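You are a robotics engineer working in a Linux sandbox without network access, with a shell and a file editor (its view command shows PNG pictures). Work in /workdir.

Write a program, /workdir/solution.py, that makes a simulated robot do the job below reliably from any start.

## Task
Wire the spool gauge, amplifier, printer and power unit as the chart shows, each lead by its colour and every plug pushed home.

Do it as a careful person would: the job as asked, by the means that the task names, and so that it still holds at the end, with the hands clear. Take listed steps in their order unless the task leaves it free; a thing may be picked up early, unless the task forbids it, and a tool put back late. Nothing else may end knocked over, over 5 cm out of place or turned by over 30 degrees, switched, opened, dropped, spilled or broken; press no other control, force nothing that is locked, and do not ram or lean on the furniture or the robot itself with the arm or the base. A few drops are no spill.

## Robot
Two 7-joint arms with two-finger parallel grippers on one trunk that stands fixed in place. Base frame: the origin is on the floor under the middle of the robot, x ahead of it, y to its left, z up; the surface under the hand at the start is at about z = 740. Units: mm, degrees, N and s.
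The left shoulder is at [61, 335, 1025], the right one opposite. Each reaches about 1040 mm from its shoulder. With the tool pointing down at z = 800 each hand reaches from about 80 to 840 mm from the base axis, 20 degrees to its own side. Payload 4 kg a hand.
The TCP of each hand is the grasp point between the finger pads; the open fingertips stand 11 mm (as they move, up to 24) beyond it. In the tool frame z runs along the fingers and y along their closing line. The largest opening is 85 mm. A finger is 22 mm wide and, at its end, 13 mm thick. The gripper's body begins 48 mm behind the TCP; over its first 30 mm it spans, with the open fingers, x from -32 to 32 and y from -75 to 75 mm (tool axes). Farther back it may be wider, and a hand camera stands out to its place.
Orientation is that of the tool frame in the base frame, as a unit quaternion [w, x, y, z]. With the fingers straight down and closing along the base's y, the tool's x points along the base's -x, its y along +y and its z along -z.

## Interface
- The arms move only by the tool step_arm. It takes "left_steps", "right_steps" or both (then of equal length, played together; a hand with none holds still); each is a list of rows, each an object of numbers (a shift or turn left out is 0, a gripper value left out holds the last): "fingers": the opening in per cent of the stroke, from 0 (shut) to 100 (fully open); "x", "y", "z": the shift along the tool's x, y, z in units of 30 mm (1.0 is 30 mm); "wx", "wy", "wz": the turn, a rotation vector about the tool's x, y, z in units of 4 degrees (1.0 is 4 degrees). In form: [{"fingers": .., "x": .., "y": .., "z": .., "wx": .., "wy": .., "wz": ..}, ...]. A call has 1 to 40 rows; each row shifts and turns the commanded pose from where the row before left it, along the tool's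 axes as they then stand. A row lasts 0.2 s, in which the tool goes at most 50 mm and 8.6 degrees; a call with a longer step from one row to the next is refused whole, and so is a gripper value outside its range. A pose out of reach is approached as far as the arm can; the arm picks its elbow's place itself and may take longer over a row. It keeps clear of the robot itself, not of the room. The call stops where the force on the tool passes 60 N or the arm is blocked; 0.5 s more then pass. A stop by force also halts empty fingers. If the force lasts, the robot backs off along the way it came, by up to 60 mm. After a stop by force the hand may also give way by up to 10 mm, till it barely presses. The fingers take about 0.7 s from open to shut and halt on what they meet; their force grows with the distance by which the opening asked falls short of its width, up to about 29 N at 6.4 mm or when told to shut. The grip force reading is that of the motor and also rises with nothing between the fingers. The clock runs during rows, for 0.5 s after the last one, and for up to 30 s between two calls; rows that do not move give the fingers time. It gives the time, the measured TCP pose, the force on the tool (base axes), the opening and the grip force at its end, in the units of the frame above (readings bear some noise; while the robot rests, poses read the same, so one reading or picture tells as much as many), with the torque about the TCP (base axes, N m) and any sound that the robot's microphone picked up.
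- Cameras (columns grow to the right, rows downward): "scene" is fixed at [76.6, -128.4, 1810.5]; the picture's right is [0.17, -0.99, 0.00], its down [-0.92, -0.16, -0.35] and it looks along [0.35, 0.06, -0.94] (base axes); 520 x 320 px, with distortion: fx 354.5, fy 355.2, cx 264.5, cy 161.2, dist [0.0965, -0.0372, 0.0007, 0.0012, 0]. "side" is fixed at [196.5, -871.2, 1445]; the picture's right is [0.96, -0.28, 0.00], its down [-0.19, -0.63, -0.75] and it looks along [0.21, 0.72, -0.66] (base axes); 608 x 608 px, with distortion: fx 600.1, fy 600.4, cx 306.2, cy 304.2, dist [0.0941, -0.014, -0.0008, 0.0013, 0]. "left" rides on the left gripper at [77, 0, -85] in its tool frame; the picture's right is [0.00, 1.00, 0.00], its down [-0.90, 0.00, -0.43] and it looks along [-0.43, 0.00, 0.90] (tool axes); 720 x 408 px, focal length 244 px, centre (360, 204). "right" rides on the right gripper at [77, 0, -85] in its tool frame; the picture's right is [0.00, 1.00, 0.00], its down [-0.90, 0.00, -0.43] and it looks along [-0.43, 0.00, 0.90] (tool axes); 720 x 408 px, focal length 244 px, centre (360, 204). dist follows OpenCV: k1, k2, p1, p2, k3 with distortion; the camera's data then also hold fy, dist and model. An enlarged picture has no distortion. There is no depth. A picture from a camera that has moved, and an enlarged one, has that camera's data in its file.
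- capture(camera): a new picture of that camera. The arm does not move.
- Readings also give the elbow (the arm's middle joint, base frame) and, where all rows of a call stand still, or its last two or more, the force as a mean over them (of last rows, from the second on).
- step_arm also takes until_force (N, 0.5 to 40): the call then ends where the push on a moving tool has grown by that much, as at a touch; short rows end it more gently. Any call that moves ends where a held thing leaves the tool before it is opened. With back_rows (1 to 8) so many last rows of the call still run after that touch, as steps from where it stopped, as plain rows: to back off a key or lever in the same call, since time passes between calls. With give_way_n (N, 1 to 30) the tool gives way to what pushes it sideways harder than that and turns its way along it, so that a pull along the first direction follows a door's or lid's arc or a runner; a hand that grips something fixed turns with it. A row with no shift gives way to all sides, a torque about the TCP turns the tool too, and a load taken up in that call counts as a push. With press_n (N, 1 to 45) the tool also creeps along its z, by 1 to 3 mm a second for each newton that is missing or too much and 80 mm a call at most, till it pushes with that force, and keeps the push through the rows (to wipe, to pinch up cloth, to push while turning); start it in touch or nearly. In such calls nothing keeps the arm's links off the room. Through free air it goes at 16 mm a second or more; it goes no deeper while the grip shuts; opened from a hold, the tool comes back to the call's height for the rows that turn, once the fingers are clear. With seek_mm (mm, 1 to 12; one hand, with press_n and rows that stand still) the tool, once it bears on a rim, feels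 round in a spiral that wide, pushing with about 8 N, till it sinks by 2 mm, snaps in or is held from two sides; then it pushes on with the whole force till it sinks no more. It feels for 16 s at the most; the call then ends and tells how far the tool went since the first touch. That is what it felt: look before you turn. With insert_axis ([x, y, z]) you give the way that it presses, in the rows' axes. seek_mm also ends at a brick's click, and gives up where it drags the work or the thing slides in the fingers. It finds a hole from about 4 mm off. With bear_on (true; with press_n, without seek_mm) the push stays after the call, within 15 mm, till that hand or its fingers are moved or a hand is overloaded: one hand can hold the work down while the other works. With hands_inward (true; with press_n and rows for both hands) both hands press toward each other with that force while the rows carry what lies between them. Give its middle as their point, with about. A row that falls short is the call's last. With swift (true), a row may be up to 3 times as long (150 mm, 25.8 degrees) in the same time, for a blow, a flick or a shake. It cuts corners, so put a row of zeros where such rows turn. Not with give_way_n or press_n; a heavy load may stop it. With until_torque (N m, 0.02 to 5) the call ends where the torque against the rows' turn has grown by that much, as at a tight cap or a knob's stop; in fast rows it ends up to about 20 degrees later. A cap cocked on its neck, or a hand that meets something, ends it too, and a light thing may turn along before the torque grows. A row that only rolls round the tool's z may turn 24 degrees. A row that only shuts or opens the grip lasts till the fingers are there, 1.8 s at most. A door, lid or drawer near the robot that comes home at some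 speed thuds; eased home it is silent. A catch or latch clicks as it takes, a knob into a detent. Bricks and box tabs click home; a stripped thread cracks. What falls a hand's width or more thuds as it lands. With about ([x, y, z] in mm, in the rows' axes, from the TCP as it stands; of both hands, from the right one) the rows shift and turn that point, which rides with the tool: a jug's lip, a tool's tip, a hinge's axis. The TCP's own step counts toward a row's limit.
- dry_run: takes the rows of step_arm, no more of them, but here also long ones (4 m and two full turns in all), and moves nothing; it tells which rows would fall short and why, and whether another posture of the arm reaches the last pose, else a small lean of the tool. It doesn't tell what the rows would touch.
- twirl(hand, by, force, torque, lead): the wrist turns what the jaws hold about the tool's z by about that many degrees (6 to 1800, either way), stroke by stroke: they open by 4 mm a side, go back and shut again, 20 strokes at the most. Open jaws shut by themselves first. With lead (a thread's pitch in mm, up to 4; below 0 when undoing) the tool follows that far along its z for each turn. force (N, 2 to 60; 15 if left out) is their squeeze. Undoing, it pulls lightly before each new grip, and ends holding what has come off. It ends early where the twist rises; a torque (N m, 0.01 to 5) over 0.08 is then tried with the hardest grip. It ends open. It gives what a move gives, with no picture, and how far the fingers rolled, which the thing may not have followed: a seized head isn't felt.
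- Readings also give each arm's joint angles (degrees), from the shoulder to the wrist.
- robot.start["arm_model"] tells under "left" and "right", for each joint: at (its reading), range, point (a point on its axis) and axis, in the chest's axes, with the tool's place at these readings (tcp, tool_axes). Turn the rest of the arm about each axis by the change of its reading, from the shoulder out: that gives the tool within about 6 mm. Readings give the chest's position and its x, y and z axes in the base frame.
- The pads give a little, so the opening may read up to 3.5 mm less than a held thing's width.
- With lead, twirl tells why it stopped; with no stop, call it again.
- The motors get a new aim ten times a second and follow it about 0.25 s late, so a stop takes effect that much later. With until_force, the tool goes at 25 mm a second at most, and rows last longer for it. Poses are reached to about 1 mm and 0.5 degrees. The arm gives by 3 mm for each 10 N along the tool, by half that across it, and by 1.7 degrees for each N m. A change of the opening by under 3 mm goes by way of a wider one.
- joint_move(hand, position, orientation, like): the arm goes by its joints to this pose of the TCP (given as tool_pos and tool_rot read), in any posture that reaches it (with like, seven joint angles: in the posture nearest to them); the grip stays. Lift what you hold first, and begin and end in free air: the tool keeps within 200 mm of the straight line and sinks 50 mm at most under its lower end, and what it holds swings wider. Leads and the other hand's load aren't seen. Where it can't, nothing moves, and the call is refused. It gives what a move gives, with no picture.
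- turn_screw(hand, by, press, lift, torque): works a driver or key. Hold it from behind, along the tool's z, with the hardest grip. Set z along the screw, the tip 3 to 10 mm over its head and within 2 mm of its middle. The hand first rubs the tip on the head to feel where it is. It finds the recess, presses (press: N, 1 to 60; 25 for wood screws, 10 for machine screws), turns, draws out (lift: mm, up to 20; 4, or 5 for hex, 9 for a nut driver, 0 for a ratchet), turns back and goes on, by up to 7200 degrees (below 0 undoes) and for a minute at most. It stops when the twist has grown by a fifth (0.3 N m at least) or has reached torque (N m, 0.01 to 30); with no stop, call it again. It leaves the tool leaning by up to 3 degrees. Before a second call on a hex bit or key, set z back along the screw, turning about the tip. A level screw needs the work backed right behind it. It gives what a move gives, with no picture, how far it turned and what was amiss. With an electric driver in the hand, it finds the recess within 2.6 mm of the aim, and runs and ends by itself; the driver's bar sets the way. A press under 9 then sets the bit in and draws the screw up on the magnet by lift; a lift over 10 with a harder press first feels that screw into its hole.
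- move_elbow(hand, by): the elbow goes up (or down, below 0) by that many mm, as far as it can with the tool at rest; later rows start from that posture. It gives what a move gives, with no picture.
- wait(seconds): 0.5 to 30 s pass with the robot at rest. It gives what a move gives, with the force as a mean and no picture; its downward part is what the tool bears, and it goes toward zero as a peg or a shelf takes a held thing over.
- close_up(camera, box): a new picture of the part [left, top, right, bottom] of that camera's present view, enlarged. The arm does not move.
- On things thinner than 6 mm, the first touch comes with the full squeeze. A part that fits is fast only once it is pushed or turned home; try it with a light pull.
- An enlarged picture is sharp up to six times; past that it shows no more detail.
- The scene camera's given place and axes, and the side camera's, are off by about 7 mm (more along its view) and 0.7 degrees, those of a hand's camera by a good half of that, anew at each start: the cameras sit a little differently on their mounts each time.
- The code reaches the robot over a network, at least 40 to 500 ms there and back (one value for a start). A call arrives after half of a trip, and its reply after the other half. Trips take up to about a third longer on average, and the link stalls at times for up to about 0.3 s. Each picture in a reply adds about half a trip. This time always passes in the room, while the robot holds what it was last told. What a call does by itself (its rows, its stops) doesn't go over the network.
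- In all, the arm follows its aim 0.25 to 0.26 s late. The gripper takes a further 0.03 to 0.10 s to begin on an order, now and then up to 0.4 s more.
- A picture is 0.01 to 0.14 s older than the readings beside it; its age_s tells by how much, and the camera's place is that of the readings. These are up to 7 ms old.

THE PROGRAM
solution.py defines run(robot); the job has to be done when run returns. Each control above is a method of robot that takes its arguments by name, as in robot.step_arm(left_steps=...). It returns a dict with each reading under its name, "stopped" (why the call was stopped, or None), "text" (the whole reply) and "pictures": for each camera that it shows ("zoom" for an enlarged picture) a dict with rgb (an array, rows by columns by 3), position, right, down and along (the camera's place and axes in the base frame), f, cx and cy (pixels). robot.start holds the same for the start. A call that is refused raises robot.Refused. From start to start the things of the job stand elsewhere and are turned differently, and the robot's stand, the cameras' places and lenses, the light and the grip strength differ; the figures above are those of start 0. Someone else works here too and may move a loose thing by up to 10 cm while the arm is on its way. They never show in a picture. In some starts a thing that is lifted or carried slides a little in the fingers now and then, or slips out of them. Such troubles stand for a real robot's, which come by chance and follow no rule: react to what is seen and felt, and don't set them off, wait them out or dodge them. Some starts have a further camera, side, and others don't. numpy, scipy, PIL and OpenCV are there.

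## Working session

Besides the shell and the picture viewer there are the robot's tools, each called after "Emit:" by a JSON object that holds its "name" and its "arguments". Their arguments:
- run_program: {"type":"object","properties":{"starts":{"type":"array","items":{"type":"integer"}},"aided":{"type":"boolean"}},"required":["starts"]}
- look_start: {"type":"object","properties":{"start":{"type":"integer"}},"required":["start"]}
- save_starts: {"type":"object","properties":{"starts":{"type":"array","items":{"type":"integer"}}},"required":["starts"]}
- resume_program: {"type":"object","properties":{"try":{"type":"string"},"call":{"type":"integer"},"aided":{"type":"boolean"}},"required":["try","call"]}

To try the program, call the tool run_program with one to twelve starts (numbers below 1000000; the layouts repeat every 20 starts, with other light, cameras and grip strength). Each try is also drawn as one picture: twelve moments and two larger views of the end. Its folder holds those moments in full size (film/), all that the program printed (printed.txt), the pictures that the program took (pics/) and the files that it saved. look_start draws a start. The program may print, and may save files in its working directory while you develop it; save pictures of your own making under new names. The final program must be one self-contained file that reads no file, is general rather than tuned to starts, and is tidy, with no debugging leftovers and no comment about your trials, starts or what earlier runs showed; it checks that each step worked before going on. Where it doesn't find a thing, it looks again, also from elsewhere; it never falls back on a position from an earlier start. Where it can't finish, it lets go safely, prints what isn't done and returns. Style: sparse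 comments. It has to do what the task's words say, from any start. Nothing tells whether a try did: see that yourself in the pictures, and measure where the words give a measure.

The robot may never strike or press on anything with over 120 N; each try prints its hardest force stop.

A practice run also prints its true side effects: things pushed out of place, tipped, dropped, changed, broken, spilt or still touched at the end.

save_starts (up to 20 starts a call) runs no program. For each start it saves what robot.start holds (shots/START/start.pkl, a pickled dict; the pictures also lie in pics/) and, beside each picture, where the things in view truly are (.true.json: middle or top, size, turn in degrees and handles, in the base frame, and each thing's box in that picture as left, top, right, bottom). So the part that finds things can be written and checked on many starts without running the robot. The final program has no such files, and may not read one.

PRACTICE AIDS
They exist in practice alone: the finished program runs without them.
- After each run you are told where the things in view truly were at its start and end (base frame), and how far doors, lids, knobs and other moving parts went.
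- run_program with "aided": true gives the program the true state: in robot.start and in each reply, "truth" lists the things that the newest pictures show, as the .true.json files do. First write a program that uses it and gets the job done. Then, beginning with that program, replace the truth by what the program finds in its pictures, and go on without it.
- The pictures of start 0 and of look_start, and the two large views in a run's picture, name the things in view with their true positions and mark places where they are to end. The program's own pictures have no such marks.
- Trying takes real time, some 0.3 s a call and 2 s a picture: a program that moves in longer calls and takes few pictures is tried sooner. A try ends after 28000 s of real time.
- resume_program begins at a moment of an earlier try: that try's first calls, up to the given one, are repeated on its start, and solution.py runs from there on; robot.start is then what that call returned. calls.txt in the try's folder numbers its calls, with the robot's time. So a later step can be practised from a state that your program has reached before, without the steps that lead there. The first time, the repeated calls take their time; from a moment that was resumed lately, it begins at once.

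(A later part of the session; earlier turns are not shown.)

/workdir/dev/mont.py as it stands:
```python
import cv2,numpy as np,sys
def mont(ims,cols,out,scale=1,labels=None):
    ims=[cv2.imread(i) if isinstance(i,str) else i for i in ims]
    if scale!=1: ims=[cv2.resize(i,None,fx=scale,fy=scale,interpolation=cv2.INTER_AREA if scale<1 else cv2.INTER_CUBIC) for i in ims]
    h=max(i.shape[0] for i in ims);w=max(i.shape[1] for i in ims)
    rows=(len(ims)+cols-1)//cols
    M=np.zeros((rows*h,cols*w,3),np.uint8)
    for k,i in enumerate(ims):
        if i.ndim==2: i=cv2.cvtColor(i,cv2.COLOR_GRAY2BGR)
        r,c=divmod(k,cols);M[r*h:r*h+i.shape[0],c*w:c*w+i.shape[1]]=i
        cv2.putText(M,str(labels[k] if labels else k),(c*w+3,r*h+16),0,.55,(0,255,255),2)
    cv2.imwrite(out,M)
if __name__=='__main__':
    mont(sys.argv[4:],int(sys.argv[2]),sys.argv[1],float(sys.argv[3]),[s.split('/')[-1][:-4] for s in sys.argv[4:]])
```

```bash
cd /workdir && cat src/f_job.py
```

```text
# --------------------------------------------------------------------- job

TILT = 8.0  # the lean keeps the fingers' links off a unit's face
GRIP_BACK = 4.0  # the pads hold a plug this far behind its middle
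GRIP_HEIGHT = tip_drop(TILT) + 0.8
OVER_CABLE = 2 * CABLE
TRAVEL_HEIGHT = 125.0
CARRY_HEIGHT = 100.0
GRIP_WIDTHS = {"round": 14.8, "small": 12.9, "flat": 18.1}
WATCH_PLACES = {"left": (-190, 330, 355), "right": (-190, -290, 355)}
MOST_ROUNDS = 60


class CannotFinish(Exception):
    pass


def other(side):
    return "left" if side == "right" else "right"


def heading_of(vector):
    return np.degrees(np.arctan2(vector[..., 1], vector[..., 0]))


class Hold:
    """How a plug sits in a hand."""

    def __init__(self, plug, pose):
        self.colour = plug.colour
        self.offset = (plug.middle - pose[:3]) @ tool_axes(*pose[3:])
        self.offset[1] = 0
        self.level_tilt = pose[4] - plug.pitch

    def plug(self, pose):
        return Plug(self.colour, pose[:3] + tool_axes(*pose[3:]) @ self.offset, pose[3],
                    pose[4] - self.level_tilt)

    def pose(self, middle, heading):
        tilt = np.clip(self.level_tilt, 3, 22)
        return pose_of(middle - tool_axes(heading, tilt) @ self.offset, heading, tilt)


class Wiring:
    def __init__(self, robot):
        self.arms = Arms(robot)
        self.station = self.survey = None
        self.wiring = {}
        self.table_tones = {}
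        self.seated = {}  # socket: (hand that looked, the plug's place along its axis)
        self.setbacks = dict.fromkeys(COLOURS, 0)
        self.snags = []  # plugs whose pick failed where they lay
        self.phantoms = []  # what looked like a plug from afar only

    def run(self):
        self.turn_wrists_over()
        self.find_units()
        self.read_wiring()
        for _ in range(MOST_ROUNDS):
            if self.open_sockets():
                self.next_step()
            elif self.inspect_all():
                return
        raise CannotFinish("too many tries")

    # ---- getting to know the room

    def turn_wrists_over(self):
        for x, y, z in [(390, 300, 1120), (430, 380, 1100), (360, 440, 1140), (470, 300, 1080)] * 2:
            poses = {side: pose_of([x, y * sign, z], 0) for side, sign in SIDES.items()}
            waiting = [side for side in SIDES if not self.arms.in_posture(side)]
            if waiting:
                self.arms.move({side: [poses[side]] for side in SIDES}, gap=STROKE, rest=1)
            for side in waiting:
                self.arms.take_posture(side, poses[side])

    def camera_pose(self, target, heading, back=170.0, up=170.0, tilt=29.0):
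        """Puts the camera behind and above this place in the row of sockets."""
        heading += self.station.heading
        camera = self.station.world([0, target, SOCKET_HEIGHT + up]) - ahead(heading) * back
        return pose_of(camera - tool_axes(heading, tilt) @ CAMERA_IN_TOOL, heading, tilt)

    def shoot_row(self, targets, heading, **stand):
        self.arms.move({s: [self.camera_pose(targets[s], heading, **stand)] for s in SIDES}, rest=1)
        self.arms.settle(*SIDES)
        return [(s, self.arms.look(s, box=[120, 10, 600, 282]).picture) for s in SIDES]

    def find_amplifier(self):
        for side, x, y in [("right", 430, -200), ("right", 350, -120), ("left", 430, 150),
                           ("right", 500, -300), ("left", 350, 300)]:
            away = pose_of([390, 420 * SIDES[other(side)], 1120], 0)
            self.arms.move({side: [pose_of([x, y, 1080], 0, 22)], other(side): [away]}, rest=1)
            station = find_amplifier(self.arms.look(side))
            if station:
                return station
        raise CannotFinish("the amplifier was not found")

    def find_units(self):
        station = self.station = self.find_amplifier()
        shots = []
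        for left, right in [(220, -200), (330, -320), (140, -400), (420, -140)]:
            new = self.shoot_row({"left": left, "right": right}, 0, back=200, up=150, tilt=29)
            shots += new
            for name in [n for n in UNITS if n not in station.middles]:
                middle = find_unit([View(picture) for _, picture in new], station, name)
                if middle is not None:
                    station.middles[name] = middle
            if len(station.middles) == len(UNITS):
                break
        else:
            raise CannotFinish("not every unit was found")
        row = station.local(list(station.middles.values()))[:, 1]
        for heading in (-35, 35):
            shots += self.shoot_row({"left": row.max() - 30, "right": row.min() + 90}, heading)
        shots += self.shoot_row({"left": 130, "right": row.min() + 30}, 0)
        self.watch()
        self.station.outline = table_outline(self.survey.maps)
        self.station, self.arms.fixes = calibrate(shots, station, self.feel_table())
        self.watch()
        self.station.outline = table_outline(self.survey.maps)

    def feel_table(self):
        """The table's height, from touching a bare place."""
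        for y in (-330, -200, -450):
            spot = self.survey.free_spot(self.station.world([-170, y, 0]))
            pose = pose_of(spot + UP * tip_drop(TILT), self.station.heading, TILT)
            self.arms.move({"right": [moved(pose, UP * 100), moved(pose, UP * 20)]}, gap=24, rest=1)
            touched = not self.arms.move({"right": [moved(pose, -UP * 20)]}, speed=3, until_force=4)
            height = self.arms.pose("right")[2] - tip_drop(TILT)
            self.arms.move({"right": [moved(pose, UP * 100)]})
            if touched:
                return height
        raise CannotFinish("the table was not felt")

    def read_wiring(self):
        chart = self.station.world([[x, y, z] for x, z in ((150, 60), (280, 300))
                                    for y in (-230, 230)])
        for side, place, tilt in [("right", (-110, 0, 340), 44), ("right", (-150, -50, 340), 40),
                                  ("left", (-110, 30, 340), 42), ("right", (-70, 0, 380), 38)]:
            pose = pose_of(self.station.world(place), self.station.heading, tilt)
            self.arms.move({side: [pose], other(side): [self.aside(other(side))]},
                           gap=STROKE, rest=1)
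            self.wiring = read_chart(self.arms.look(side, chart)) or {}
            if self.wiring:
                return
        raise CannotFinish("the chart could not be read")

    def watch_pose(self, side):
        return pose_of(self.station.world(WATCH_PLACES[side]), self.station.heading)

    def aside(self, side):
        return pose_of([400, 520 * SIDES[side], self.station.table_z + 355], 0)

    def watch(self, shift=(0, 0, 0)):
        self.arms.move({s: [moved(self.watch_pose(s), shift)] for s in SIDES}, rest=2)
        maps = [Map(self.arms.look(s, box=[130, 0, 590, 240]), self.station,
                    (-400, -700), (0, 700), 1.25) for s in SIDES]
        self.table_tones = {side: m.table for side, m in zip(SIDES, maps)}
        self.survey = Survey(maps)

    # ---- choosing what to do

    def open_sockets(self, colour=None):
        return [key for c, keys in self.wiring.items() for key in keys
                if key not in self.seated and colour in (None, c)]

    def loose_plugs(self, colour):
        """(plug, socket) pairs for the loose ends of this lead that are in sight."""
        sockets = self.open_sockets(colour)
        if not sockets:
            return []
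        plugs = [p for p in self.survey.plugs(colour) if not among(p, self.phantoms)]
        plugs = plugs[:len(sockets)]
        far = [[np.sum((p.middle - self.station.socket(*key)) ** 2) for key in sockets]
               for p in plugs]
        pairs = zip(*linear_sum_assignment(np.reshape(far, (len(plugs), len(sockets)))))
        return [(plugs[i], sockets[k]) for i, k in pairs]

    def has_room(self, pose, gap):
        return self.station.clearance(hand_points(pose, gap)).min() > 2

    def rank(self, plug):
        """Plugs close to the units go first, then those that other leads would come to cover."""
        x, y, _ = self.station.local(plug.middle)
        cramped = not self.has_room(self.grip_pose(plug), open_gap(plug))
        return np.hypot(x + 80, y * 0.6) + 500 * (1 - plug.score) \
            + 150 * self.setbacks[plug.colour] - 600 * cramped

    def next_step(self):
        for shift in [(0, 0, 0), (50, 90, -60), (-40, -110, 0)]:
            self.watch(shift)
            jobs = [job for colour in self.wiring for job in self.loose_plugs(colour)]
            if jobs:
                plug, key = min(jobs, key=lambda job: self.rank(job[0]))
                if not self.connect(plug, key):
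                    self.setbacks[plug.colour] += 1
                return
        colour = min((c for c in self.wiring if self.open_sockets(c)), key=self.setbacks.get)
        self.setbacks[colour] += 1
        self.fetch_lost_end(colour)

    def reach(self, heading, poses_for, sides):
        """The first (hand, heading) with which all these poses can be reached, or None."""
        heading = self.station.heading + wrap(heading - self.station.heading)
        headings = [heading] + [heading - 360 * np.sign(heading)] * bool(abs(heading) > 110)
        for turned in headings:
            for side in sides:
                if self.arms.can_follow({side: poses_for(turned),
                                         other(side): [self.aside(other(side))]}):
                    return side, turned
        return None

    def sides_for(self, *points):
        return sorted(SIDES, key=lambda side: -SIDES[side] * np.mean(points, 0)[1])

    def go_over(self, side, pose, gap):
        """Brings this hand over the pose at travel height, and the other one out of the way."""
        paths = {side: [self.raised(pose)], other(side): [self.aside(other(side))]}
        if self.arms.aim[other(side)][1] * SIDES[side] > -200:
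            self.arms.move({other(side): paths[other(side)]})
        return self.arms.move(paths, gap=gap, rest=2)

    def raised(self, pose, height=TRAVEL_HEIGHT):
        return moved(pose, UP * (self.station.table_z + height - pose[2]))

    def let_go(self, side, gap):
        self.arms.grip(side, gap)
        pose = self.arms.aim[side]
        self.arms.move({side: [moved(pose, UP * 20), self.raised(pose, 140)]}, speed=35, rest=1)

    # ---- picking a plug up

    def grip_pose(self, plug, heading=None):
        heading = plug.heading if heading is None else heading
        back = GRIP_BACK + (GRIP_HEIGHT - plug.height) * np.tan(np.radians(TILT))
        return self.raised(pose_of(plug.middle - ahead(heading) * back, heading, TILT), GRIP_HEIGHT)

    def connect(self, plug, key):
        """One try at getting this plug into its socket, or at least to a better place."""
        socket = self.station.socket(*key)
        end = pose_of(socket + UP * 18 - self.station.axes[:, 0] * 15, self.station.heading, TILT)

        def picking(heading):
            grip = self.grip_pose(plug, heading)
            return [self.raised(grip), grip, self.raised(grip)]

        for _ in range(3):
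            if among(plug, self.snags) or not self.has_room(self.grip_pose(plug), open_gap(plug)):
                break
            sides = self.sides_for(plug.middle, socket)
            direct = self.reach(plug.heading, lambda h: picking(h) + [end], sides)
            plan = direct or self.reach(plug.heading, picking, sides)
            if not plan:
                break
            side, heading = plan
            self.go_over(side, moved(self.grip_pose(plug, heading), ahead(heading) * 20),
                         open_gap(plug))
            seen, near = self.look_closely(side, plug)
            if seen is None:
                self.phantoms.append(plug)
                return False
            turn = wrap(seen.heading - heading)
            settled = np.linalg.norm(seen.middle - plug.middle) < 20 and abs(turn) < 25
            plug = seen
            plug.heading = heading + turn
            if not settled or not self.has_room(self.grip_pose(plug), open_gap(plug)):
                continue
            lift = finger_lift(near, plug)
            if lift is None:
                break
            hold = self.pick(side, plug, lift)
            if hold is None:
                self.snags.append(plug)
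                return False
            if direct:
                return self.deliver(side, hold, key)
            self.put_down(side, hold, self.station.world([-170, 0, 0]) * [1, 0, 1])
            return False
        self.shift_lead(plug)
        return False

    def look_closely(self, side, guess):
        """The plug as the hand above it sees it (or None), and a map of what lies around it."""
        view = self.arms.look(side, guess.at([[x, y, 0] for x in (-55, 55) for y in (-60, 60)]))
        centre = self.station.local(guess.middle)[:2]
        near = Map(view, self.station, centre - 90, centre + 90, 0.5)
        rough = [p for p in near.plugs(guess.colour)
                 if np.linalg.norm(p.middle - guess.middle) < 50][:1]
        fits = [fit_plug(view, self.table_tones[side],
                         Plug(p.colour, p.middle, p.heading + turn), [4, 2, 0.7, 4, 2])
                for p in rough for turn in (0, 180)]
        if not fits:
            return None, near
        return max(fits, key=lambda plug: plug.score), near

    def lower(self, side, pose):
        """Goes down gently to the pose; gives the height at which the hand came to rest over it."""
        self.arms.move({side: [self.raised(pose, 100), moved(pose, UP * 25)]}, speed=35, rest=1)
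        if not self.arms.move({side: [pose]}, speed=4, until_force=4):
            self.arms.move({side: [moved(self.arms.aim[side], UP * 0.8)]}, speed=4)
        return self.arms.pose(side)[2] - pose[2]

    def holds(self, side, colour):
        return abs(self.arms.width(side) - GRIP_WIDTHS[PLUG_KINDS.get(colour, "round")]) < 1.1

    def pick(self, side, plug, lift):
        pose = self.grip_pose(plug)
        for height in sorted({lift, OVER_CABLE}):
            if height + self.lower(side, moved(pose, UP * height)) > OVER_CABLE + 1.6:
                break
            self.arms.grip(side, 0)
            if self.holds(side, plug.colour):
                lying = self.raised(pose_of(plug.middle, 0), plug.height)[:3]
                return Hold(Plug(plug.colour, lying, plug.heading), self.arms.pose(side))
            self.arms.grip(side, open_gap(plug))
        self.let_go(side, open_gap(plug))
        return None

    def carry(self, side, hold, target):
        """Lifts the plug and takes it round in front of the units; true if it is still held."""
        start = self.arms.aim[side]
        top = self.raised(start, CARRY_HEIGHT)
        back = max(0, self.station.local(top[:3])[0] + 80)
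        path = [top, moved(top, -self.station.axes[:, 0] * back), target]
        self.arms.move({side: path}, speed=30, rest=2)
        return self.holds(side, hold.colour)

    def put_down(self, side, hold, near):
        spot = self.survey.free_spot(near, hold.colour)
        plug = hold.plug(self.arms.aim[side])
        pose = hold.pose(spot + UP * (plug.height + 1.5), self.station.heading)
        if self.carry(side, hold, self.raised(pose, CARRY_HEIGHT)):
            self.lower(side, pose)
        self.let_go(side, open_gap(plug))

    # ---- plugging in

    def check_hold(self, side, hold):
        """The hold as the hand's camera shows it, or None if it is no good for plugging in."""
        pose = self.arms.pose(side)
        expected = hold.plug(pose)
        view = self.arms.look(side, expected.at([[-45, -15, 0], [50, 15, 0]]))
        seen = fit_plug(view, self.table_tones[side], expected, [3, 1, 1.5, 1, 4])
        ends = [[-BODY, 0, 0], [BODY, 0, 0]]
        shifts = view.project(seen.at(ends)) - view.project(expected.at(ends))
        if np.abs(shifts[:, 1]).max() < 1.3 * view.scale(seen.middle):
            return hold
        hold = Hold(seen, pose)
        return hold if abs(hold.level_tilt - TILT) < 13 and hold.offset[0] < 0 else None

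    def deliver(self, side, hold, key):
        socket, axis = self.station.socket(*key), self.station.axes[:, 0]
        plug = hold.plug(self.arms.aim[side])

        def before(distance, height=0.0):
            middle = socket - axis * (BODY + plug.pin + distance) + UP * height
            return hold.pose(middle, self.station.heading)

        held = self.carry(side, hold, before(65, 35))
        for seek in (4, 7):
            checked = held and self.check_hold(side, hold)
            if not checked:
                break
            hold = checked
            self.arms.move({side: [before(14, 8), before(7)]}, speed=20, rest=1)
            self.arms.move({side: [before(3)]}, speed=6, rest=1)
            if self.holds(side, hold.colour) and self.push_home(side, hold, key, seek):
                self.let_go(side, open_gap(plug))
                return self.confirm(side, hold.colour, key)
            self.arms.move({side: [moved(self.arms.aim[side], -axis * 22), before(65, 35)]},
                           speed=15, rest=2)
            held = self.holds(side, hold.colour)
        if held:
            self.put_down(side, hold, socket - axis * 140)
        else:
            self.let_go(side, open_gap(plug))
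        return False

    def push_home(self, side, hold, key, seek):
        """True once the plug is heard to snap in."""
        axis = self.station.axes[:, 0]
        self.arms.press(side, axis, 22, seek)
        if self.arms.heard("snap"):
            return True
        plug = hold.plug(self.arms.pose(side))
        if (plug.at([BODY + plug.pin, 0, 0]) - self.station.socket(*key)) @ axis < 3:
            return False
        self.arms.press(side, axis, 28, 1)
        if self.arms.heard("snap"):
            return True
        self.arms.grip(side, open_gap(plug))
        self.arms.move({side: [moved(self.arms.aim[side], -axis * 5)]}, speed=6)
        self.arms.grip(side, 0)
        self.arms.press(side, axis, 28, 1)
        return self.arms.heard("snap")

    def look_at_socket(self, side, colour, key):
        """The plug of this colour that stands in the socket, or None."""
        axis, socket = self.station.axes[:, 0], self.station.socket(*key)
        pose = self.raised(pose_of(socket - axis * 30, self.station.heading, TILT), 140)
        self.arms.move({side: [pose]}, rest=2)
        home = Plug(colour, socket - axis * BODY, self.station.heading)
        view = self.arms.look(side, home.at([[-45, -40, 0], [25, 40, 0]]))
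        plug = fit_plug(view, self.table_tones[side], home, [4, 1.2, 0.3, 1, 1], with_pin=False)
        return plug if plug.score > 0.55 else None

    def confirm(self, side, colour, key):
        plug = self.look_at_socket(side, colour, key)
        if plug:
            self.seated[key] = side, plug.middle
            self.station.taken.add(key)
        return plug is not None

    def inspect_all(self):
        """Looks at every plug again, and pushes home any that has worked loose."""
        colours = {key: colour for colour, keys in self.wiring.items() for key in keys}
        axis, sound = self.station.axes[:, 0], True
        for side in SIDES:
            own = [key for key, (hand, _) in self.seated.items() if hand == side]
            self.arms.move({s: [self.aside(s)] for s in SIDES})
            for key in sorted(own, key=lambda k: -SIDES[side] * self.station.socket(*k)[1]):
                plug = self.look_at_socket(side, colours[key], key)
                if plug and (self.seated[key][1] - plug.middle) @ axis < 1.3:
                    continue
                sound = False
                del self.seated[key]
                self.station.taken.discard(key)
                if plug:
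                    self.reseat(side, plug, key)
        return sound

    def reseat(self, side, plug, key):
        pose = moved(self.grip_pose(plug), UP * (SOCKET_HEIGHT - plug.height - 2))
        self.arms.grip(side, open_gap(plug))
        self.lower(side, pose)
        self.arms.grip(side, 0)
        hold = Hold(plug, self.arms.pose(side))
        self.arms.move({side: [moved(self.arms.aim[side], -self.station.axes[:, 0] * 22)]}, speed=8)
        self.deliver(side, hold, key)

    # ---- moving a lead whose plug cannot be gripped

    def shift_lead(self, plug):
        self.snags = [p for p in self.snags if p.colour != plug.colour]
        boot = plug.at([-BODY - 9, 0, 0])
        path = self.survey.trace(plug.colour, boot, plug.heading + 180, 420)
        path = np.concatenate([plug.at([[-x, 0, 0] for x in (0, 6, 12, 18)]), path])
        cramped = self.station.local(plug.middle)[0] > -70
        if not self.tow(plug.colour, path[:22] if cramped else path) and cramped:
            self.rake(path[:30]) or self.tow(plug.colour, path)

    def fetch_lost_end(self, colour):
        """Follows the cable from its seated end, and pulls in what lies beyond the last sight."""
        self.phantoms = [p for p in self.phantoms if p.colour != colour]
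        for key in set(self.wiring[colour]) & set(self.seated):
            boot = self.station.socket(*key) - self.station.axes[:, 0] * (2 * BODY + BOOT)
            eye = min((m.view.position for m in self.survey.maps),
                      key=lambda p: np.linalg.norm(p - boot))
            start = eye + (boot - eye) * (eye[2] - self.station.table_z - 6) / (eye[2] - boot[2])
            path = self.survey.trace(colour, start, self.station.heading + 180, 560)
            self.tow(colour, path[:15:-1])

    def tow(self, colour, path):
        """Grips the cable near the start of the path, and draws that end to a free place."""
        gap, others = 20, self.survey.others(colour)
        pads = np.array([[(x, y, 0) for x in range(-14, 15, 2) for y in range(-24, 25, 2)]], float)
        spots = []
        for i in range(7, len(path) - 2):
            heading = heading_of(path[i - 2] - path[i + 2])
            heading -= 180 * round((heading - self.station.heading) / 180)
            pose = self.raised(pose_of(path[i], heading), FINGER_REACH + 0.8)
            if self.has_room(pose, gap) and self.station.on_table(path[i], 10):
                clutter = self.survey.grid.at(others, path[i] + pads @ frame(heading).T).mean()
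                spots.append((6 * i + 1500 * clutter, pose))
        for _, pose in sorted(spots, key=lambda spot: spot[0])[:24:2]:
            pull = unit((pose[:3] - path[0]) * [1, 1, 0])
            shift = (self.survey.free_spot(path[0] + pull * 80, colour) - path[0]) * [1, 1, 0]
            end = moved(pose, shift)
            while not (self.has_room(end, gap) and self.station.on_table(end[:3], 25)) \
                    and np.linalg.norm(end - pose) > 30:
                end = pose + 0.85 * (end - pose)
            plan = self.reach(pose[3], lambda _: [self.raised(pose), pose, end],
                              self.sides_for(pose[:3]))
            if not plan:
                continue
            side = plan[0]
            self.go_over(side, pose, gap)
            if self.lower(side, pose) < 5 and 1 < self.arms.grip(side, 0) < 9:
                self.arms.move({side: [moved(pose, UP * 25 + pull * 15), moved(end, UP * 25),
                                       moved(end, UP * 4)]}, speed=20, until_force=10)
            self.let_go(side, gap)
            return True
        return False

    def rake(self, path):
        """Sets the shut fingers down between the lead and the units, and draws the lead away."""
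        tilt, axis = 22.0, self.station.axes[:, 0]
        axes = tool_axes(self.station.heading, tilt)
        corner = axes @ [FINGER_HALF_WIDTH, 0, FINGER_REACH]
        nearest = -2 * FINGER_HALF_WIDTH * np.cos(np.radians(tilt)) - 2.5
        spots = []
        for i, (x, y, _) in enumerate(self.station.local(path)):
            wanted = x + 4 + np.interp(i, [3, 7], [9, CABLE])
            pose = pose_of(self.station.world([min(wanted + 2, nearest), y, 0]) - corner,
                           self.station.heading, tilt)
            if self.has_room(moved(pose, UP * 20), 0) and self.has_room(moved(pose, UP * 40), 0):
                spots.append((6 * i + 25 * max(0, wanted - nearest), pose))
        for _, pose in sorted(spots, key=lambda spot: spot[0])[:6]:
            plan = self.reach(pose[3], lambda _: [self.raised(pose), pose], self.sides_for(pose[:3]))
            if not plan:
                continue
            side = plan[0]
            self.go_over(side, pose, 0)
            if self.lower(side, moved(pose, -UP)) < 18:
                down = moved(self.arms.aim[side], -UP * 1.5)
                distance = np.clip(self.station.local(down[:3])[0] + 92, 30, None)
                self.arms.move({side: [down, moved(down, -axis * distance)]}, speed=8)
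            self.let_go(side, 0)
            return True
        return False

    # ---- the end

    def withdraw(self):
        for side in SIDES:
            if self.station and self.arms.pose(side)[2] < self.station.table_z + 135:
                self.arms.aim[side] = self.arms.pose(side)
                self.let_go(side, 28)
        if self.station:
            self.arms.move({side: [self.watch_pose(side)] for side in SIDES}, rest=1)


def open_gap(plug):
    return 2 * plug.half + 9


def among(plug, plugs):
    return any(p.colour == plug.colour and np.linalg.norm(p.middle - plug.middle) < 14
               for p in plugs)


def finger_lift(near, plug):
    """How high the fingers must stay for the cables beside the plug; None if it is covered."""
    def share(layer, xs, ys):
        return near.at(layer, plug.at([[(x, y, 0) for x in xs for y in ys]])).mean()

    along = np.arange(-GRIP_BACK - 14, -GRIP_BACK + 14.1)
    body = np.arange(1 - plug.half, plug.half - 0.9)
    beside = np.arange(plug.half + 1.5, plug.half + 17)
    lift = 0.0
    for colour, layer in near.layers.items():
        own = colour == plug.colour
        for sign in (-1, 1):
            ys = sign * beside[4 if own or colour == "black" else 0:]
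            if share(layer, along, ys) < 0.04:
                continue
            thick = cv2.erode(layer, np.ones((15, 15)))
            if share(thick, along, ys) > 0.02 or (not own and share(layer, along, body) > 0.05):
                return None
            lift = OVER_CABLE
    return lift


def run(robot):
    job = Wiring(robot)
    try:
        job.run()
    except (CannotFinish, robot.Refused) as trouble:
        print("Not finished:", trouble)
        for name, label in job.open_sockets():
            print(f"No plug is home in socket {label} of the {name}.")
    job.withdraw()
```

```bash
cd /workdir && cat src/c_chart.py; cat dev/rl.py; ls runs/007_start2 | head; grep -v '^   #' runs/007_start0/trace.txt | cut -c1-220 | head -150
```

```text
# ------------------------------------------------------------------- chart

GLYPHS = {
    "A": "..#.. .###. .#.#. .#.#. .###. ##.## #...#",
    "B": "####. #..## #..## ####. #...# #...# ####.",
    "C": ".###. ##.## #.... #.... #.... ##.## .###.",
    "D": "####. #..## #...# #...# #...# #..## ####.",
    "1": ".##.. ###.. ..#.. ..#.. ..#.. ..#.. #####",
    "2": ".###. ##.## ...## ..##. .##.. ##... #####",
    "3": ".###. #..## ...## ..##. ...## #..## .###.",
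    "4": "..##. ..##. .#.#. #..#. ##### ...#. ...#.",
}


def name_glyphs(patches, names):
    """Gives each patch of ink one of the names, or None if that is not plain."""
    shapes = [[c == "#" for c in GLYPHS[n].replace(" ", "")] for n in names]
    inks = [cv2.resize(p, (5, 7), interpolation=cv2.INTER_AREA).ravel() for p in patches]
    match = np.corrcoef(inks, shapes)[:len(inks), len(inks):]
    rows, columns = linear_sum_assignment(-match)
    return [names[c] for c in columns] if match[rows, columns].min() > 0.55 else None


def read_chart(view):
    """{colour: [(unit, socket), (unit, socket)]}, or None if the chart is not legible."""
    rgb = np.ascontiguousarray(view.rgb[::-1, ::-1])
    tone = tones(rgb)
    tone -= np.median(tone.reshape(-1, 3), 0)
    paper = cv2.morphologyEx(tone[..., 2], cv2.MORPH_CLOSE, np.ones((15, 15)))
    ink = (paper - tone[..., 2] > 0.55).astype(np.uint8)
    _, parts, boxes, centres = cv2.connectedComponentsWithStats(ink)
    colours = [c for c in COLOURS if c not in PLUG_KINDS]
    ends = []
    for colour in colours:
        bars, count = ndimage.label(likeness(tone, colour) > 0.7)
        if not count:
            return None
        y, x = np.nonzero(bars == 1 + np.bincount(bars.ravel())[1:].argmax())
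        length = max(np.ptp(x), 1)
        along = (centres[:, 0] - x.min()) / length
        rise = (np.polyval(np.polyfit(x, y, 1), centres[:, 0]) - centres[:, 1]) / length
        width, height = boxes[:, 2] / length, boxes[:, 3] / length
        letter = (np.abs(rise - 0.04) < 0.05) & (np.abs(height - 0.11) < 0.04) & (width > 0.04)
        words = [letter & (along > -0.5) & (along < 0), letter & (along > 1) & (along < 2.15)]
        if not all(w.any() for w in words):
            return None
        last = [np.where(w, along, -9).argmax() for w in words]
        ends.append([(parts[ndimage.find_objects(parts)[k - 1]] == k).astype(np.float32)
                     for k in last])
    letters = name_glyphs([e[0] for e in ends], "ABCD")
    digits = name_glyphs([e[1] for e in ends], "1234")
    if not (letters and digits):
        return None
    wiring = {c: [("gauge", a), ("amplifier", b)] for c, a, b in zip(colours, letters, digits)}
    for colour, kind in PLUG_KINDS.items():
        wiring[colour] = [(name, label) for name, (sockets, _) in UNITS.items()
                          for label in sockets if sockets[label] == kind]
    return wiring
import pickle,cv2,numpy as np,sys,glob
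sys.path.insert(0,'/workdir/dev')
from mont import mont
def load(run):
    out=[]
    f=open(glob.glob('/workdir/runs/'+run+'/log.pkl')[0],'rb')
    while True:
        try: n,name,tag,kw,r=pickle.load(f)
        except Exception: break
        for p in r.get('pictures',{}).values(): p['rgb']=cv2.imdecode(p['rgb'],1)
        out.append((n,name,tag,kw,r))
    return out
def pics(L,pref):
    return [(n,tag,kw.get('camera'),next(iter(r['pictures'].values())),r) for n,name,tag,kw,r in L if name in('close_up','capture') and tag.startswith(pref)]
def src():
    g={}
    exec(''.join(open(f).read() for f in sorted(glob.glob('/workdir/src/[a-y]_*.py'))),g)
    return g
if __name__=='__main__':
    L=load(sys.argv[1]);P=pics(L,tuple(sys.argv[2].split(',')))
    h=int(sys.argv[4]) if len(sys.argv)>4 else 300
    ims=[cv2.resize(p['rgb'][...,::-1],None,fx=h/p['rgb'].shape[0],fy=h/p['rgb'].shape[0],interpolation=cv2.INTER_AREA) for _,_,_,p,_ in P]
    print([p['rgb'].shape[:2] for _,_,_,p,_ in P][:8])
    mont(ims,int(sys.argv[3]),'/workdir/v/m.png',1,[f'{n} {t}' for n,t,*_ in P])
cal.pkl
calls.txt
film
film.png
log.pkl
pics
printed.txt
solution.py
trace.txt
. [3 36s] find_units 
.. [5 38s] shoot_row  {left:220 right:-200} 0
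..   shoot_row -> ((left {position:[392.8 108.2 932.2] right:[-0.  1. -0.] down:[0.6 0.  0.8] along:[ 0.8  0.  -0.6] f:365.8 cx:360.0 cy:291.0 age_s:0.1 rgb:array(408, 720, 3)}) (right {position:[ 386.8 -309.3  929.8] ri
.. [9 42s] shoot_row  {left:256.3 right:-256.0} -35
..   shoot_row -> ((left {position:[448.4 244.2 949.6] right:[0.6 0.8 0. ] down:[ 0.5 -0.3  0.8] along:[ 0.7 -0.5 -0.6] f:365.8 cx:360.0 cy:291.0 age_s:0.1 rgb:array(408, 720, 3)}) (right {position:[ 447.2 -268.9  950.9]
.. [14 47s] shoot_row  {left:256.3 right:-256.0} 35
..   shoot_row -> ((left {position:[450.5  50.4 951.1] right:[-0.6  0.8  0. ] down:[0.5 0.3 0.8] along:[ 0.7  0.5 -0.6] f:365.8 cx:360.0 cy:291.0 age_s:0.1 rgb:array(408, 720, 3)}) (right {position:[ 449.8 -464.   950.8]
.. [18 51s] shoot_row  {left:130 right:-316.0} 0
..   shoot_row -> ((left {position:[418.7  20.3 951.1] right:[0. 1. 0.] down:[ 0.6 -0.   0.8] along:[ 0.8  0.  -0.6] f:365.8 cx:360.0 cy:291.0 age_s:0.1 rgb:array(408, 720, 3)}) (right {position:[ 417.  -426.2  950.6] ri
.. [22 54s] watch 
..   table_outline -> (-338.8 -597.5 601.2)
..   feel_table -> 740.1
..   calibrate -> (<[[589.9, -104.5, 780.4], [590.2, 175.6, 780.4], [589.1, -334.9, 780.4], [588.6, -455.1, 780.4]] h-0.07 (np.float64(-338.75), np.float64(-597.5), np.float64(601.25))> {left:[ 0.5 -0.2 -0.7  0.2 -0.2 -0
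.. [28 65s] watch 
..   table_outline -> (-342.5 -600.0 588.8)
. [31 70s] read_wiring 
..   read_chart -> {red:((gauge A) (amplifier 2)) yellow:((gauge B) (amplifier 4)) green:((gauge C) (amplifier 1)) blue:((gauge D) (amplifier 3)) white:((amplifier DATA) (printer DATA)) black:((amplifier 12 V) (power uni
. [33 74s] watch  (0 0 0)
.   loose_plugs -> ((<red [ 471.  -237.1  747.6] h-105 p0.0 s1.05> (amplifier 2)) (<red [491.7 312.6 747.6] h90 p0.0 s1.04> (gauge A)))
.   loose_plugs -> ((<yellow [ 317.1 -312.4  747.6] h-90 p0.0 s1.02> (amplifier 4)) (<yellow [339.1 239.  747.6] h90 p0.0 s1.00> (gauge B)))
.   loose_plugs -> ((<green [ 406.  -240.   747.6] h-95 p0.0 s1.05> (amplifier 1)) (<green [417.9 311.5 747.6] h90 p0.0 s1.04> (gauge C)))
.   loose_plugs -> ((<blue [ 303.1 -496.2  747.6] h-90 p0.0 s1.05> (amplifier 3)) (<blue [280.1  55.4 747.6] h95 p0.0 s1.04> (gauge D)))
.   loose_plugs -> ((<white [534.2 -86.9 746.1] h80 p0.0 s1.05> (amplifier DATA)) (<white [ 449.3 -544.3  746.1] h-100 p0.0 s1.04> (printer DATA)))
.   loose_plugs -> ((<black [ 455.1 -345.6  746.7] h-80 p0.0 s0.97> (power unit 12 V)) (<black [359.4 116.  746.7] h105 p0.0 s0.97> (amplifier 12 V)))
. [36 77s] connect  <white [534.2 -86.9 746.1] h80 p0.0 s1.05> (amplifier DATA)
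.. [36 77s] shift_lead  <white [534.2 -86.9 746.1] h80 p0.0 s1.05>
... [36 77s] tow  white array(22, 3)
....   lower -> 0.2
...   tow -> True
.   connect -> False
. [44 97s] watch  (0 0 0)
.   loose_plugs -> ((<red [ 471.  -237.1  747.6] h-105 p0.0 s1.05> (amplifier 2)) (<red [493.7 310.6 747.6] h90 p0.0 s1.04> (gauge A)))
.   loose_plugs -> ((<yellow [339.1 239.  747.6] h90 p0.0 s1.01> (gauge B)) (<yellow [ 317.1 -310.4  747.6] h-95 p0.0 s1.01> (amplifier 4)))
.   loose_plugs -> ((<green [ 406.  -240.   747.6] h-95 p0.0 s1.05> (amplifier 1)) (<green [417.9 311.5 747.6] h90 p0.0 s1.05> (gauge C)))
.   loose_plugs -> ((<blue [ 303.1 -496.9  747.6] h-90 p0.0 s1.05> (amplifier 3)) (<blue [280.1  54.6 747.6] h95 p0.0 s1.05> (gauge D)))
.   loose_plugs -> ((<white [ 437.2 -630.8  746.1] h-100 p0.0 s1.05> (printer DATA)) (<white [ 457.3 -153.6  746.1] h85 p0.0 s1.03> (amplifier DATA)))
.   loose_plugs -> ((<black [359.4 116.  746.7] h105 p0.0 s0.98> (amplifier 12 V)) (<black [ 455.8 -344.8  746.7] h-80 p0.0 s0.93> (power unit 12 V)))
. [47 100s] connect  <red [ 471.  -237.1  747.6] h-105 p0.0 s1.05> (amplifier 2)
.. [49 106s] look_closely  right <red [ 471.  -237.1  747.6] h-105 p0.0 s1.05>
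...   fit_plug -> <red [ 468.9 -236.9  748.5] h-106 p2.4 s1.02> <red [ 466.5 -240.6  747.6] h-110 p0.0 s0.00>
...   fit_plug -> <red [ 468.9 -236.9  748.1] h74 p-0.9 s0.95> <red [ 466.5 -240.6  747.6] h70 p0.0 s0.00>
..   look_closely -> (<red [ 468.9 -236.9  748.5] h-106 p2.4 s1.02> )
..   finger_lift -> 4.0
.. [50 106s] pick  right <red [ 468.9 -236.9  748.5] h-106 p2.4 s1.02> 4.0
...   lower -> -0.3
..   pick -> <hold [-2.4  0.  22.6] lt8.0>
.. [53 112s] deliver  right <hold [-2.4  0.  22.6] lt8.0> (amplifier 2)
...   carry -> True
... [54 116s] check_hold  right <hold [-2.4  0.  22.6] lt8.0>
....   fit_plug -> <red [499.6 -32.3 813.8] h-1 p1.8 s1.02> <red [500.5 -32.5 813.4] h-0 p-0.1 s0.00>
...   check_hold -> <hold [-2.4  0.  22.6] lt8.0>
... [57 120s] push_home  right <hold [-2.4  0.  22.6] lt8.0> (amplifier 2) 4
...   push_home -> True
... [60 134s] look_at_socket  right red (amplifier 2)
....   fit_plug -> <red [574.6 -32.6 780.6] h0 p0.7 s1.21> <red [575.  -32.5 780.4] h-0 p0.0 s0.00>
...   look_at_socket -> <red [574.6 -32.6 780.6] h0 p0.7 s1.21>
..   deliver -> True
.   connect -> True
. [62 136s] watch  (0 0 0)
.   loose_plugs -> ((<red [489.2 341.9 747.6] h120 p0.0 s1.05> (gauge A)))
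.   loose_plugs -> ((<yellow [ 317.1 -312.4  747.6] h-90 p0.0 s1.02> (amplifier 4)) (<yellow [339.1 237.  747.6] h90 p0.0 s1.00> (gauge B)))
.   loose_plugs -> ((<green [ 406.  -240.   747.6] h-95 p0.0 s1.05> (amplifier 1)) (<green [417.9 309.5 747.6] h90 p0.0 s1.05> (gauge C)))
.   loose_plugs -> ((<blue [ 303.1 -496.2  747.6] h-90 p0.0 s1.05> (amplifier 3)) (<blue [280.1  55.4 747.6] h95 p0.0 s1.05> (gauge D)))
.   loose_plugs -> ((<white [ 458.1 -162.3  746.1] h85 p0.0 s1.05> (amplifier DATA)) (<white [ 440.  -631.3  746.1] h-95 p0.0 s1.05> (printer DATA)))
.   loose_plugs -> ((<black [ 455.1 -344.6  746.7] h-80 p0.0 s0.97> (power unit 12 V)) (<black [360.6 112.3 746.7] h105 p0.0 s0.93> (amplifier 12 V)))
. [65 140s] connect  <green [ 406.  -240.   747.6] h-95 p0.0 s1.05> (amplifier 1)
.. [67 145s] look_closely  right <green [ 406.  -240.   747.6] h-95 p0.0 s1.05>
...   fit_plug -> <green [ 404.9 -240.5  748.2] h-94 p1.9 s1.01> <green [ 405.  -245.   747.6] h-95 p0.0 s0.00>
...   fit_plug -> <green [ 404.9 -240.5  748. ] h85 p-0.7 s0.91> <green [ 405.  -245.   747.6] h85 p0.0 s0.00>
..   look_closely -> (<green [ 404.9 -240.5  748.2] h-94 p1.9 s1.01> )
..   finger_lift -> 4.0
.. [68 145s] pick  right <green [ 404.9 -240.5  748.2] h-94 p1.9 s1.01> 4.0
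...   lower -> 0.1
..   pick -> <hold [-3.9  0.  23.2] lt7.7>
.. [71 151s] deliver  right <hold [-3.9  0.  23.2] lt7.7> (amplifier 1)
...   carry -> True
... [72 156s] check_hold  right <hold [-3.9  0.  23.2] lt7.7>
....   fit_plug -> <green [498.5  16.3 816.1] h-1 p2.0 s1.02> <green [499.3  16.  816.6] h-0 p-0.0 s0.00>
...   check_hold -> <hold [-3.   0.  23.6] lt5.7>
... [75 159s] push_home  right <hold [-3.   0.  23.6] lt5.7> (amplifier 1) 4
...   push_home -> True
... [78 166s] look_at_socket  right green (amplifier 1)
....   fit_plug -> <green [574.1  15.4 780.5] h0 p0.6 s1.21> <green [575.   15.5 780.4] h-0 p0.0 s0.00>
...   look_at_socket -> <green [574.1  15.4 780.5] h0 p0.6 s1.21>
..   deliver -> True
.   connect -> True
. [80 167s] watch  (0 0 0)
.   loose_plugs -> ((<red [488.4 340.6 747.6] h120 p0.0 s1.05> (gauge A)))
.   loose_plugs -> ((<yellow [ 317.1 -312.4  747.6] h-90 p0.0 s1.02> (amplifier 4)) (<yellow [339.1 237.8 747.6] h90 p0.0 s1.01> (gauge B)))
.   loose_plugs -> ((<green [414.2 349.5 747.6] h110 p0.0 s1.04> (gauge C)))
.   loose_plugs -> ((<blue [ 303.1 -496.2  747.6] h-90 p0.0 s1.05> (amplifier 3)) (<blue [280.1  53.4 747.6] h95 p0.0 s1.05> (gauge D)))
.   loose_plugs -> ((<white [ 437.2 -631.3  746.1] h-100 p0.0 s1.05> (printer DATA)) (<white [ 458.1 -154.8  746.1] h85 p0.0 s1.02> (amplifier DATA)))
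.   loose_plugs -> ((<black [ 455.1 -344.3  746.7] h-80 p0.0 s0.95> (power unit 12 V)) (<black [364.7 113.  746.7] h110 p0.0 s0.94> (amplifier 12 V)))
. [83 171s] connect  <black [ 455.1 -344.3  746.7] h-80 p0.0 s0.95> (power unit 12 V)
.. [85 176s] look_closely  right <black [ 455.1 -344.3  746.7] h-80 p0.0 s0.95>
...   fit_plug -> <black [ 456.  -342.9  747.3] h-79 p2.6 s0.96> <black [ 456.6 -346.9  746.7] h-80 p0.0 s0.00>
...   fit_plug -> <black [ 456. -343.  747.] h101 p-1.8 s0.76> <black [ 456.6 -346.9  746.7] h100 p0.0 s0.00>
..   look_closely -> (<black [ 456.  -342.9  747.3] h-79 p2.6 s0.96> )
..   finger_lift -> 4.0
.. [86 176s] pick  right <black [ 456.  -342.9  747.3] h-79 p2.6 s0.96> 4.0
...   lower -> -0.6
..   pick -> <hold [-4.   0.  23.6] lt8.1>
.. [89 182s] deliver  right <hold [-4.   0.  23.6] lt8.1> (power unit 12 V)
...   carry -> True
... [90 186s] check_hold  right <hold [-4.   0.  23.6] lt8.1>
....   fit_plug -> <black [ 500.  -453.3  815.1] h-1 p2.0 s0.87> <black [ 499.7 -453.4  815.4] h-0 p0.2 s0.00>
...   check_hold -> <hold [-4.   0.  23.6] lt8.1>
... [93 190s] push_home  right <hold [-4.   0.  23.6] lt8.1> (power unit 12 V) 4
...   push_home -> True
... [96 196s] look_at_socket  right black (power unit 12 V)
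....   fit_plug -> <black [ 574.2 -454.1  780.4] h-1 p-0.2 s0.90> <black [ 573.6 -455.1  780.4] h-0 p0.0 s0.00>
...   look_at_socket -> <black [ 574.2 -454.1  780.4] h-1 p-0.2 s0.90>
..   deliver -> True
.   connect -> True
. [98 198s] watch  (0 0 0)
.   loose_plugs -> ((<red [489.2 341.9 747.6] h120 p0.0 s1.05> (gauge A)))
.   loose_plugs -> ((<yellow [ 317.1 -312.4  747.6] h-90 p0.0 s1.02> (amplifier 4)) (<yellow [339.1 237.8 747.6] h90 p0.0 s1.00> (gauge B)))
.   loose_plugs -> ((<green [404.8 222.7 747.6] h80 p0.0 s1.03> (gauge C)))
.   loose_plugs -> ((<blue [ 303.1 -496.2  747.6] h-90 p0.0 s1.05> (amplifier 3)) (<blue [280.1  55.4 747.6] h95 p0.0 s1.04> (gauge D)))
.   loose_plugs -> ((<white [ 458.1 -162.3  746.1] h85 p0.0 s1.05> (amplifier DATA)) (<white [ 437.2 -631.3  746.1] h-100 p0.0 s1.05> (printer DATA)))
.   loose_plugs -> ((<black [385.4 -62.3 746.7] h130 p0.0 s1.04> (amplifier 12 V)))
. [101 200s] connect  <black [385.4 -62.3 746.7] h130 p0.0 s1.04> (amplifier 12 V)
.. [103 207s] look_closely  right <black [385.4 -62.3 746.7] h130 p0.0 s1.04>
...   fit_plug -> <black [384.1 -61.6 748.2] h129 p0.9 s0.96> <black [384.4 -64.3 746.7] h130 p0.0 s0.00>
...   fit_plug -> <black [384.1 -61.6 747.8] h309 p0.5 s0.66> <black [384.4 -64.3 746.7] h310 p0.0 s0.00>
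..   look_closely -> (<black [384.1 -61.6 748.2] h129 p0.9 s0.96> )
..   finger_lift -> 4.0
.. [104 207s] pick  right <black [384.1 -61.6 748.2] h129 p0.9 s0.96> 4.0
...   lower -> 0.5
..   pick -> <hold [-2.5  0.  25.2] lt8.4>
.. [107 212s] deliver  right <hold [-2.5  0.  25.2] lt8.4> (amplifier 12 V)
...   carry -> True
... [108 218s] check_hold  right <hold [-2.5  0.  25.2] lt8.4>
....   fit_plug -> <black [ 496.3 -223.1  817.4] h1 p-0.1 s0.81> <black [ 499.4 -223.9  815.6] h-0 p-0.4 s0.00>
...   check_hold -> None
... [109 218s] put_down  right <hold [-2.5  0.  25.2] lt8.4> [ 449.7 -224.3  780.4]
....   carry -> True
....   lower -> 1.0
..   deliver -> False
.   connect -> False
. [114 226s] watch  (0 0 0)
.   loose_plugs -> ((<red [488.4 341.4 747.6] h120 p0.0 s1.05> (gauge A)))
.   loose_plugs -> ((<yellow [ 315.1 -311.2  747.6] h-95 p0.0 s1.02> (amplifier 4)) (<yellow [339.1 237.8 747.6] h90 p0.0 s1.01> (gauge B)))
.   loose_plugs -> ((<green [331.2 -76.7 747.6] h70 p0.0 s1.04> (gauge C)))
.   loose_plugs -> ((<blue [ 301.9 -496.9  747.6] h-90 p0.0 s1.05> (amplifier 3)) (<blue [280.1  53.4 747.6] h95 p0.0 s1.04> (gauge D)))
.   loose_plugs -> ((<white [ 440.  -630.6  746.1] h-95 p0.0 s1.05> (printer DATA)) (<white [ 454.6 -158.9  746.1] h90 p0.0 s0.63> (amplifier DATA)))
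.   loose_plugs -> ((<black [ 423.  -219.3  746.7] h5 p0.0 s0.97> (amplifier 12 V)))
. [117 229s] connect  <green [331.2 -76.7 747.6] h70 p0.0 s1.04> (gauge C)
.. [119 235s] look_closely  left <green [331.2 -76.7 747.6] h70 p0.0 s1.04>
...   fit_plug -> <green [331.6 -73.9 747.7] h68 p1.5 s0.99> <green [330.7 -72.2 747.6] h70 p0.0 s0.00>
```

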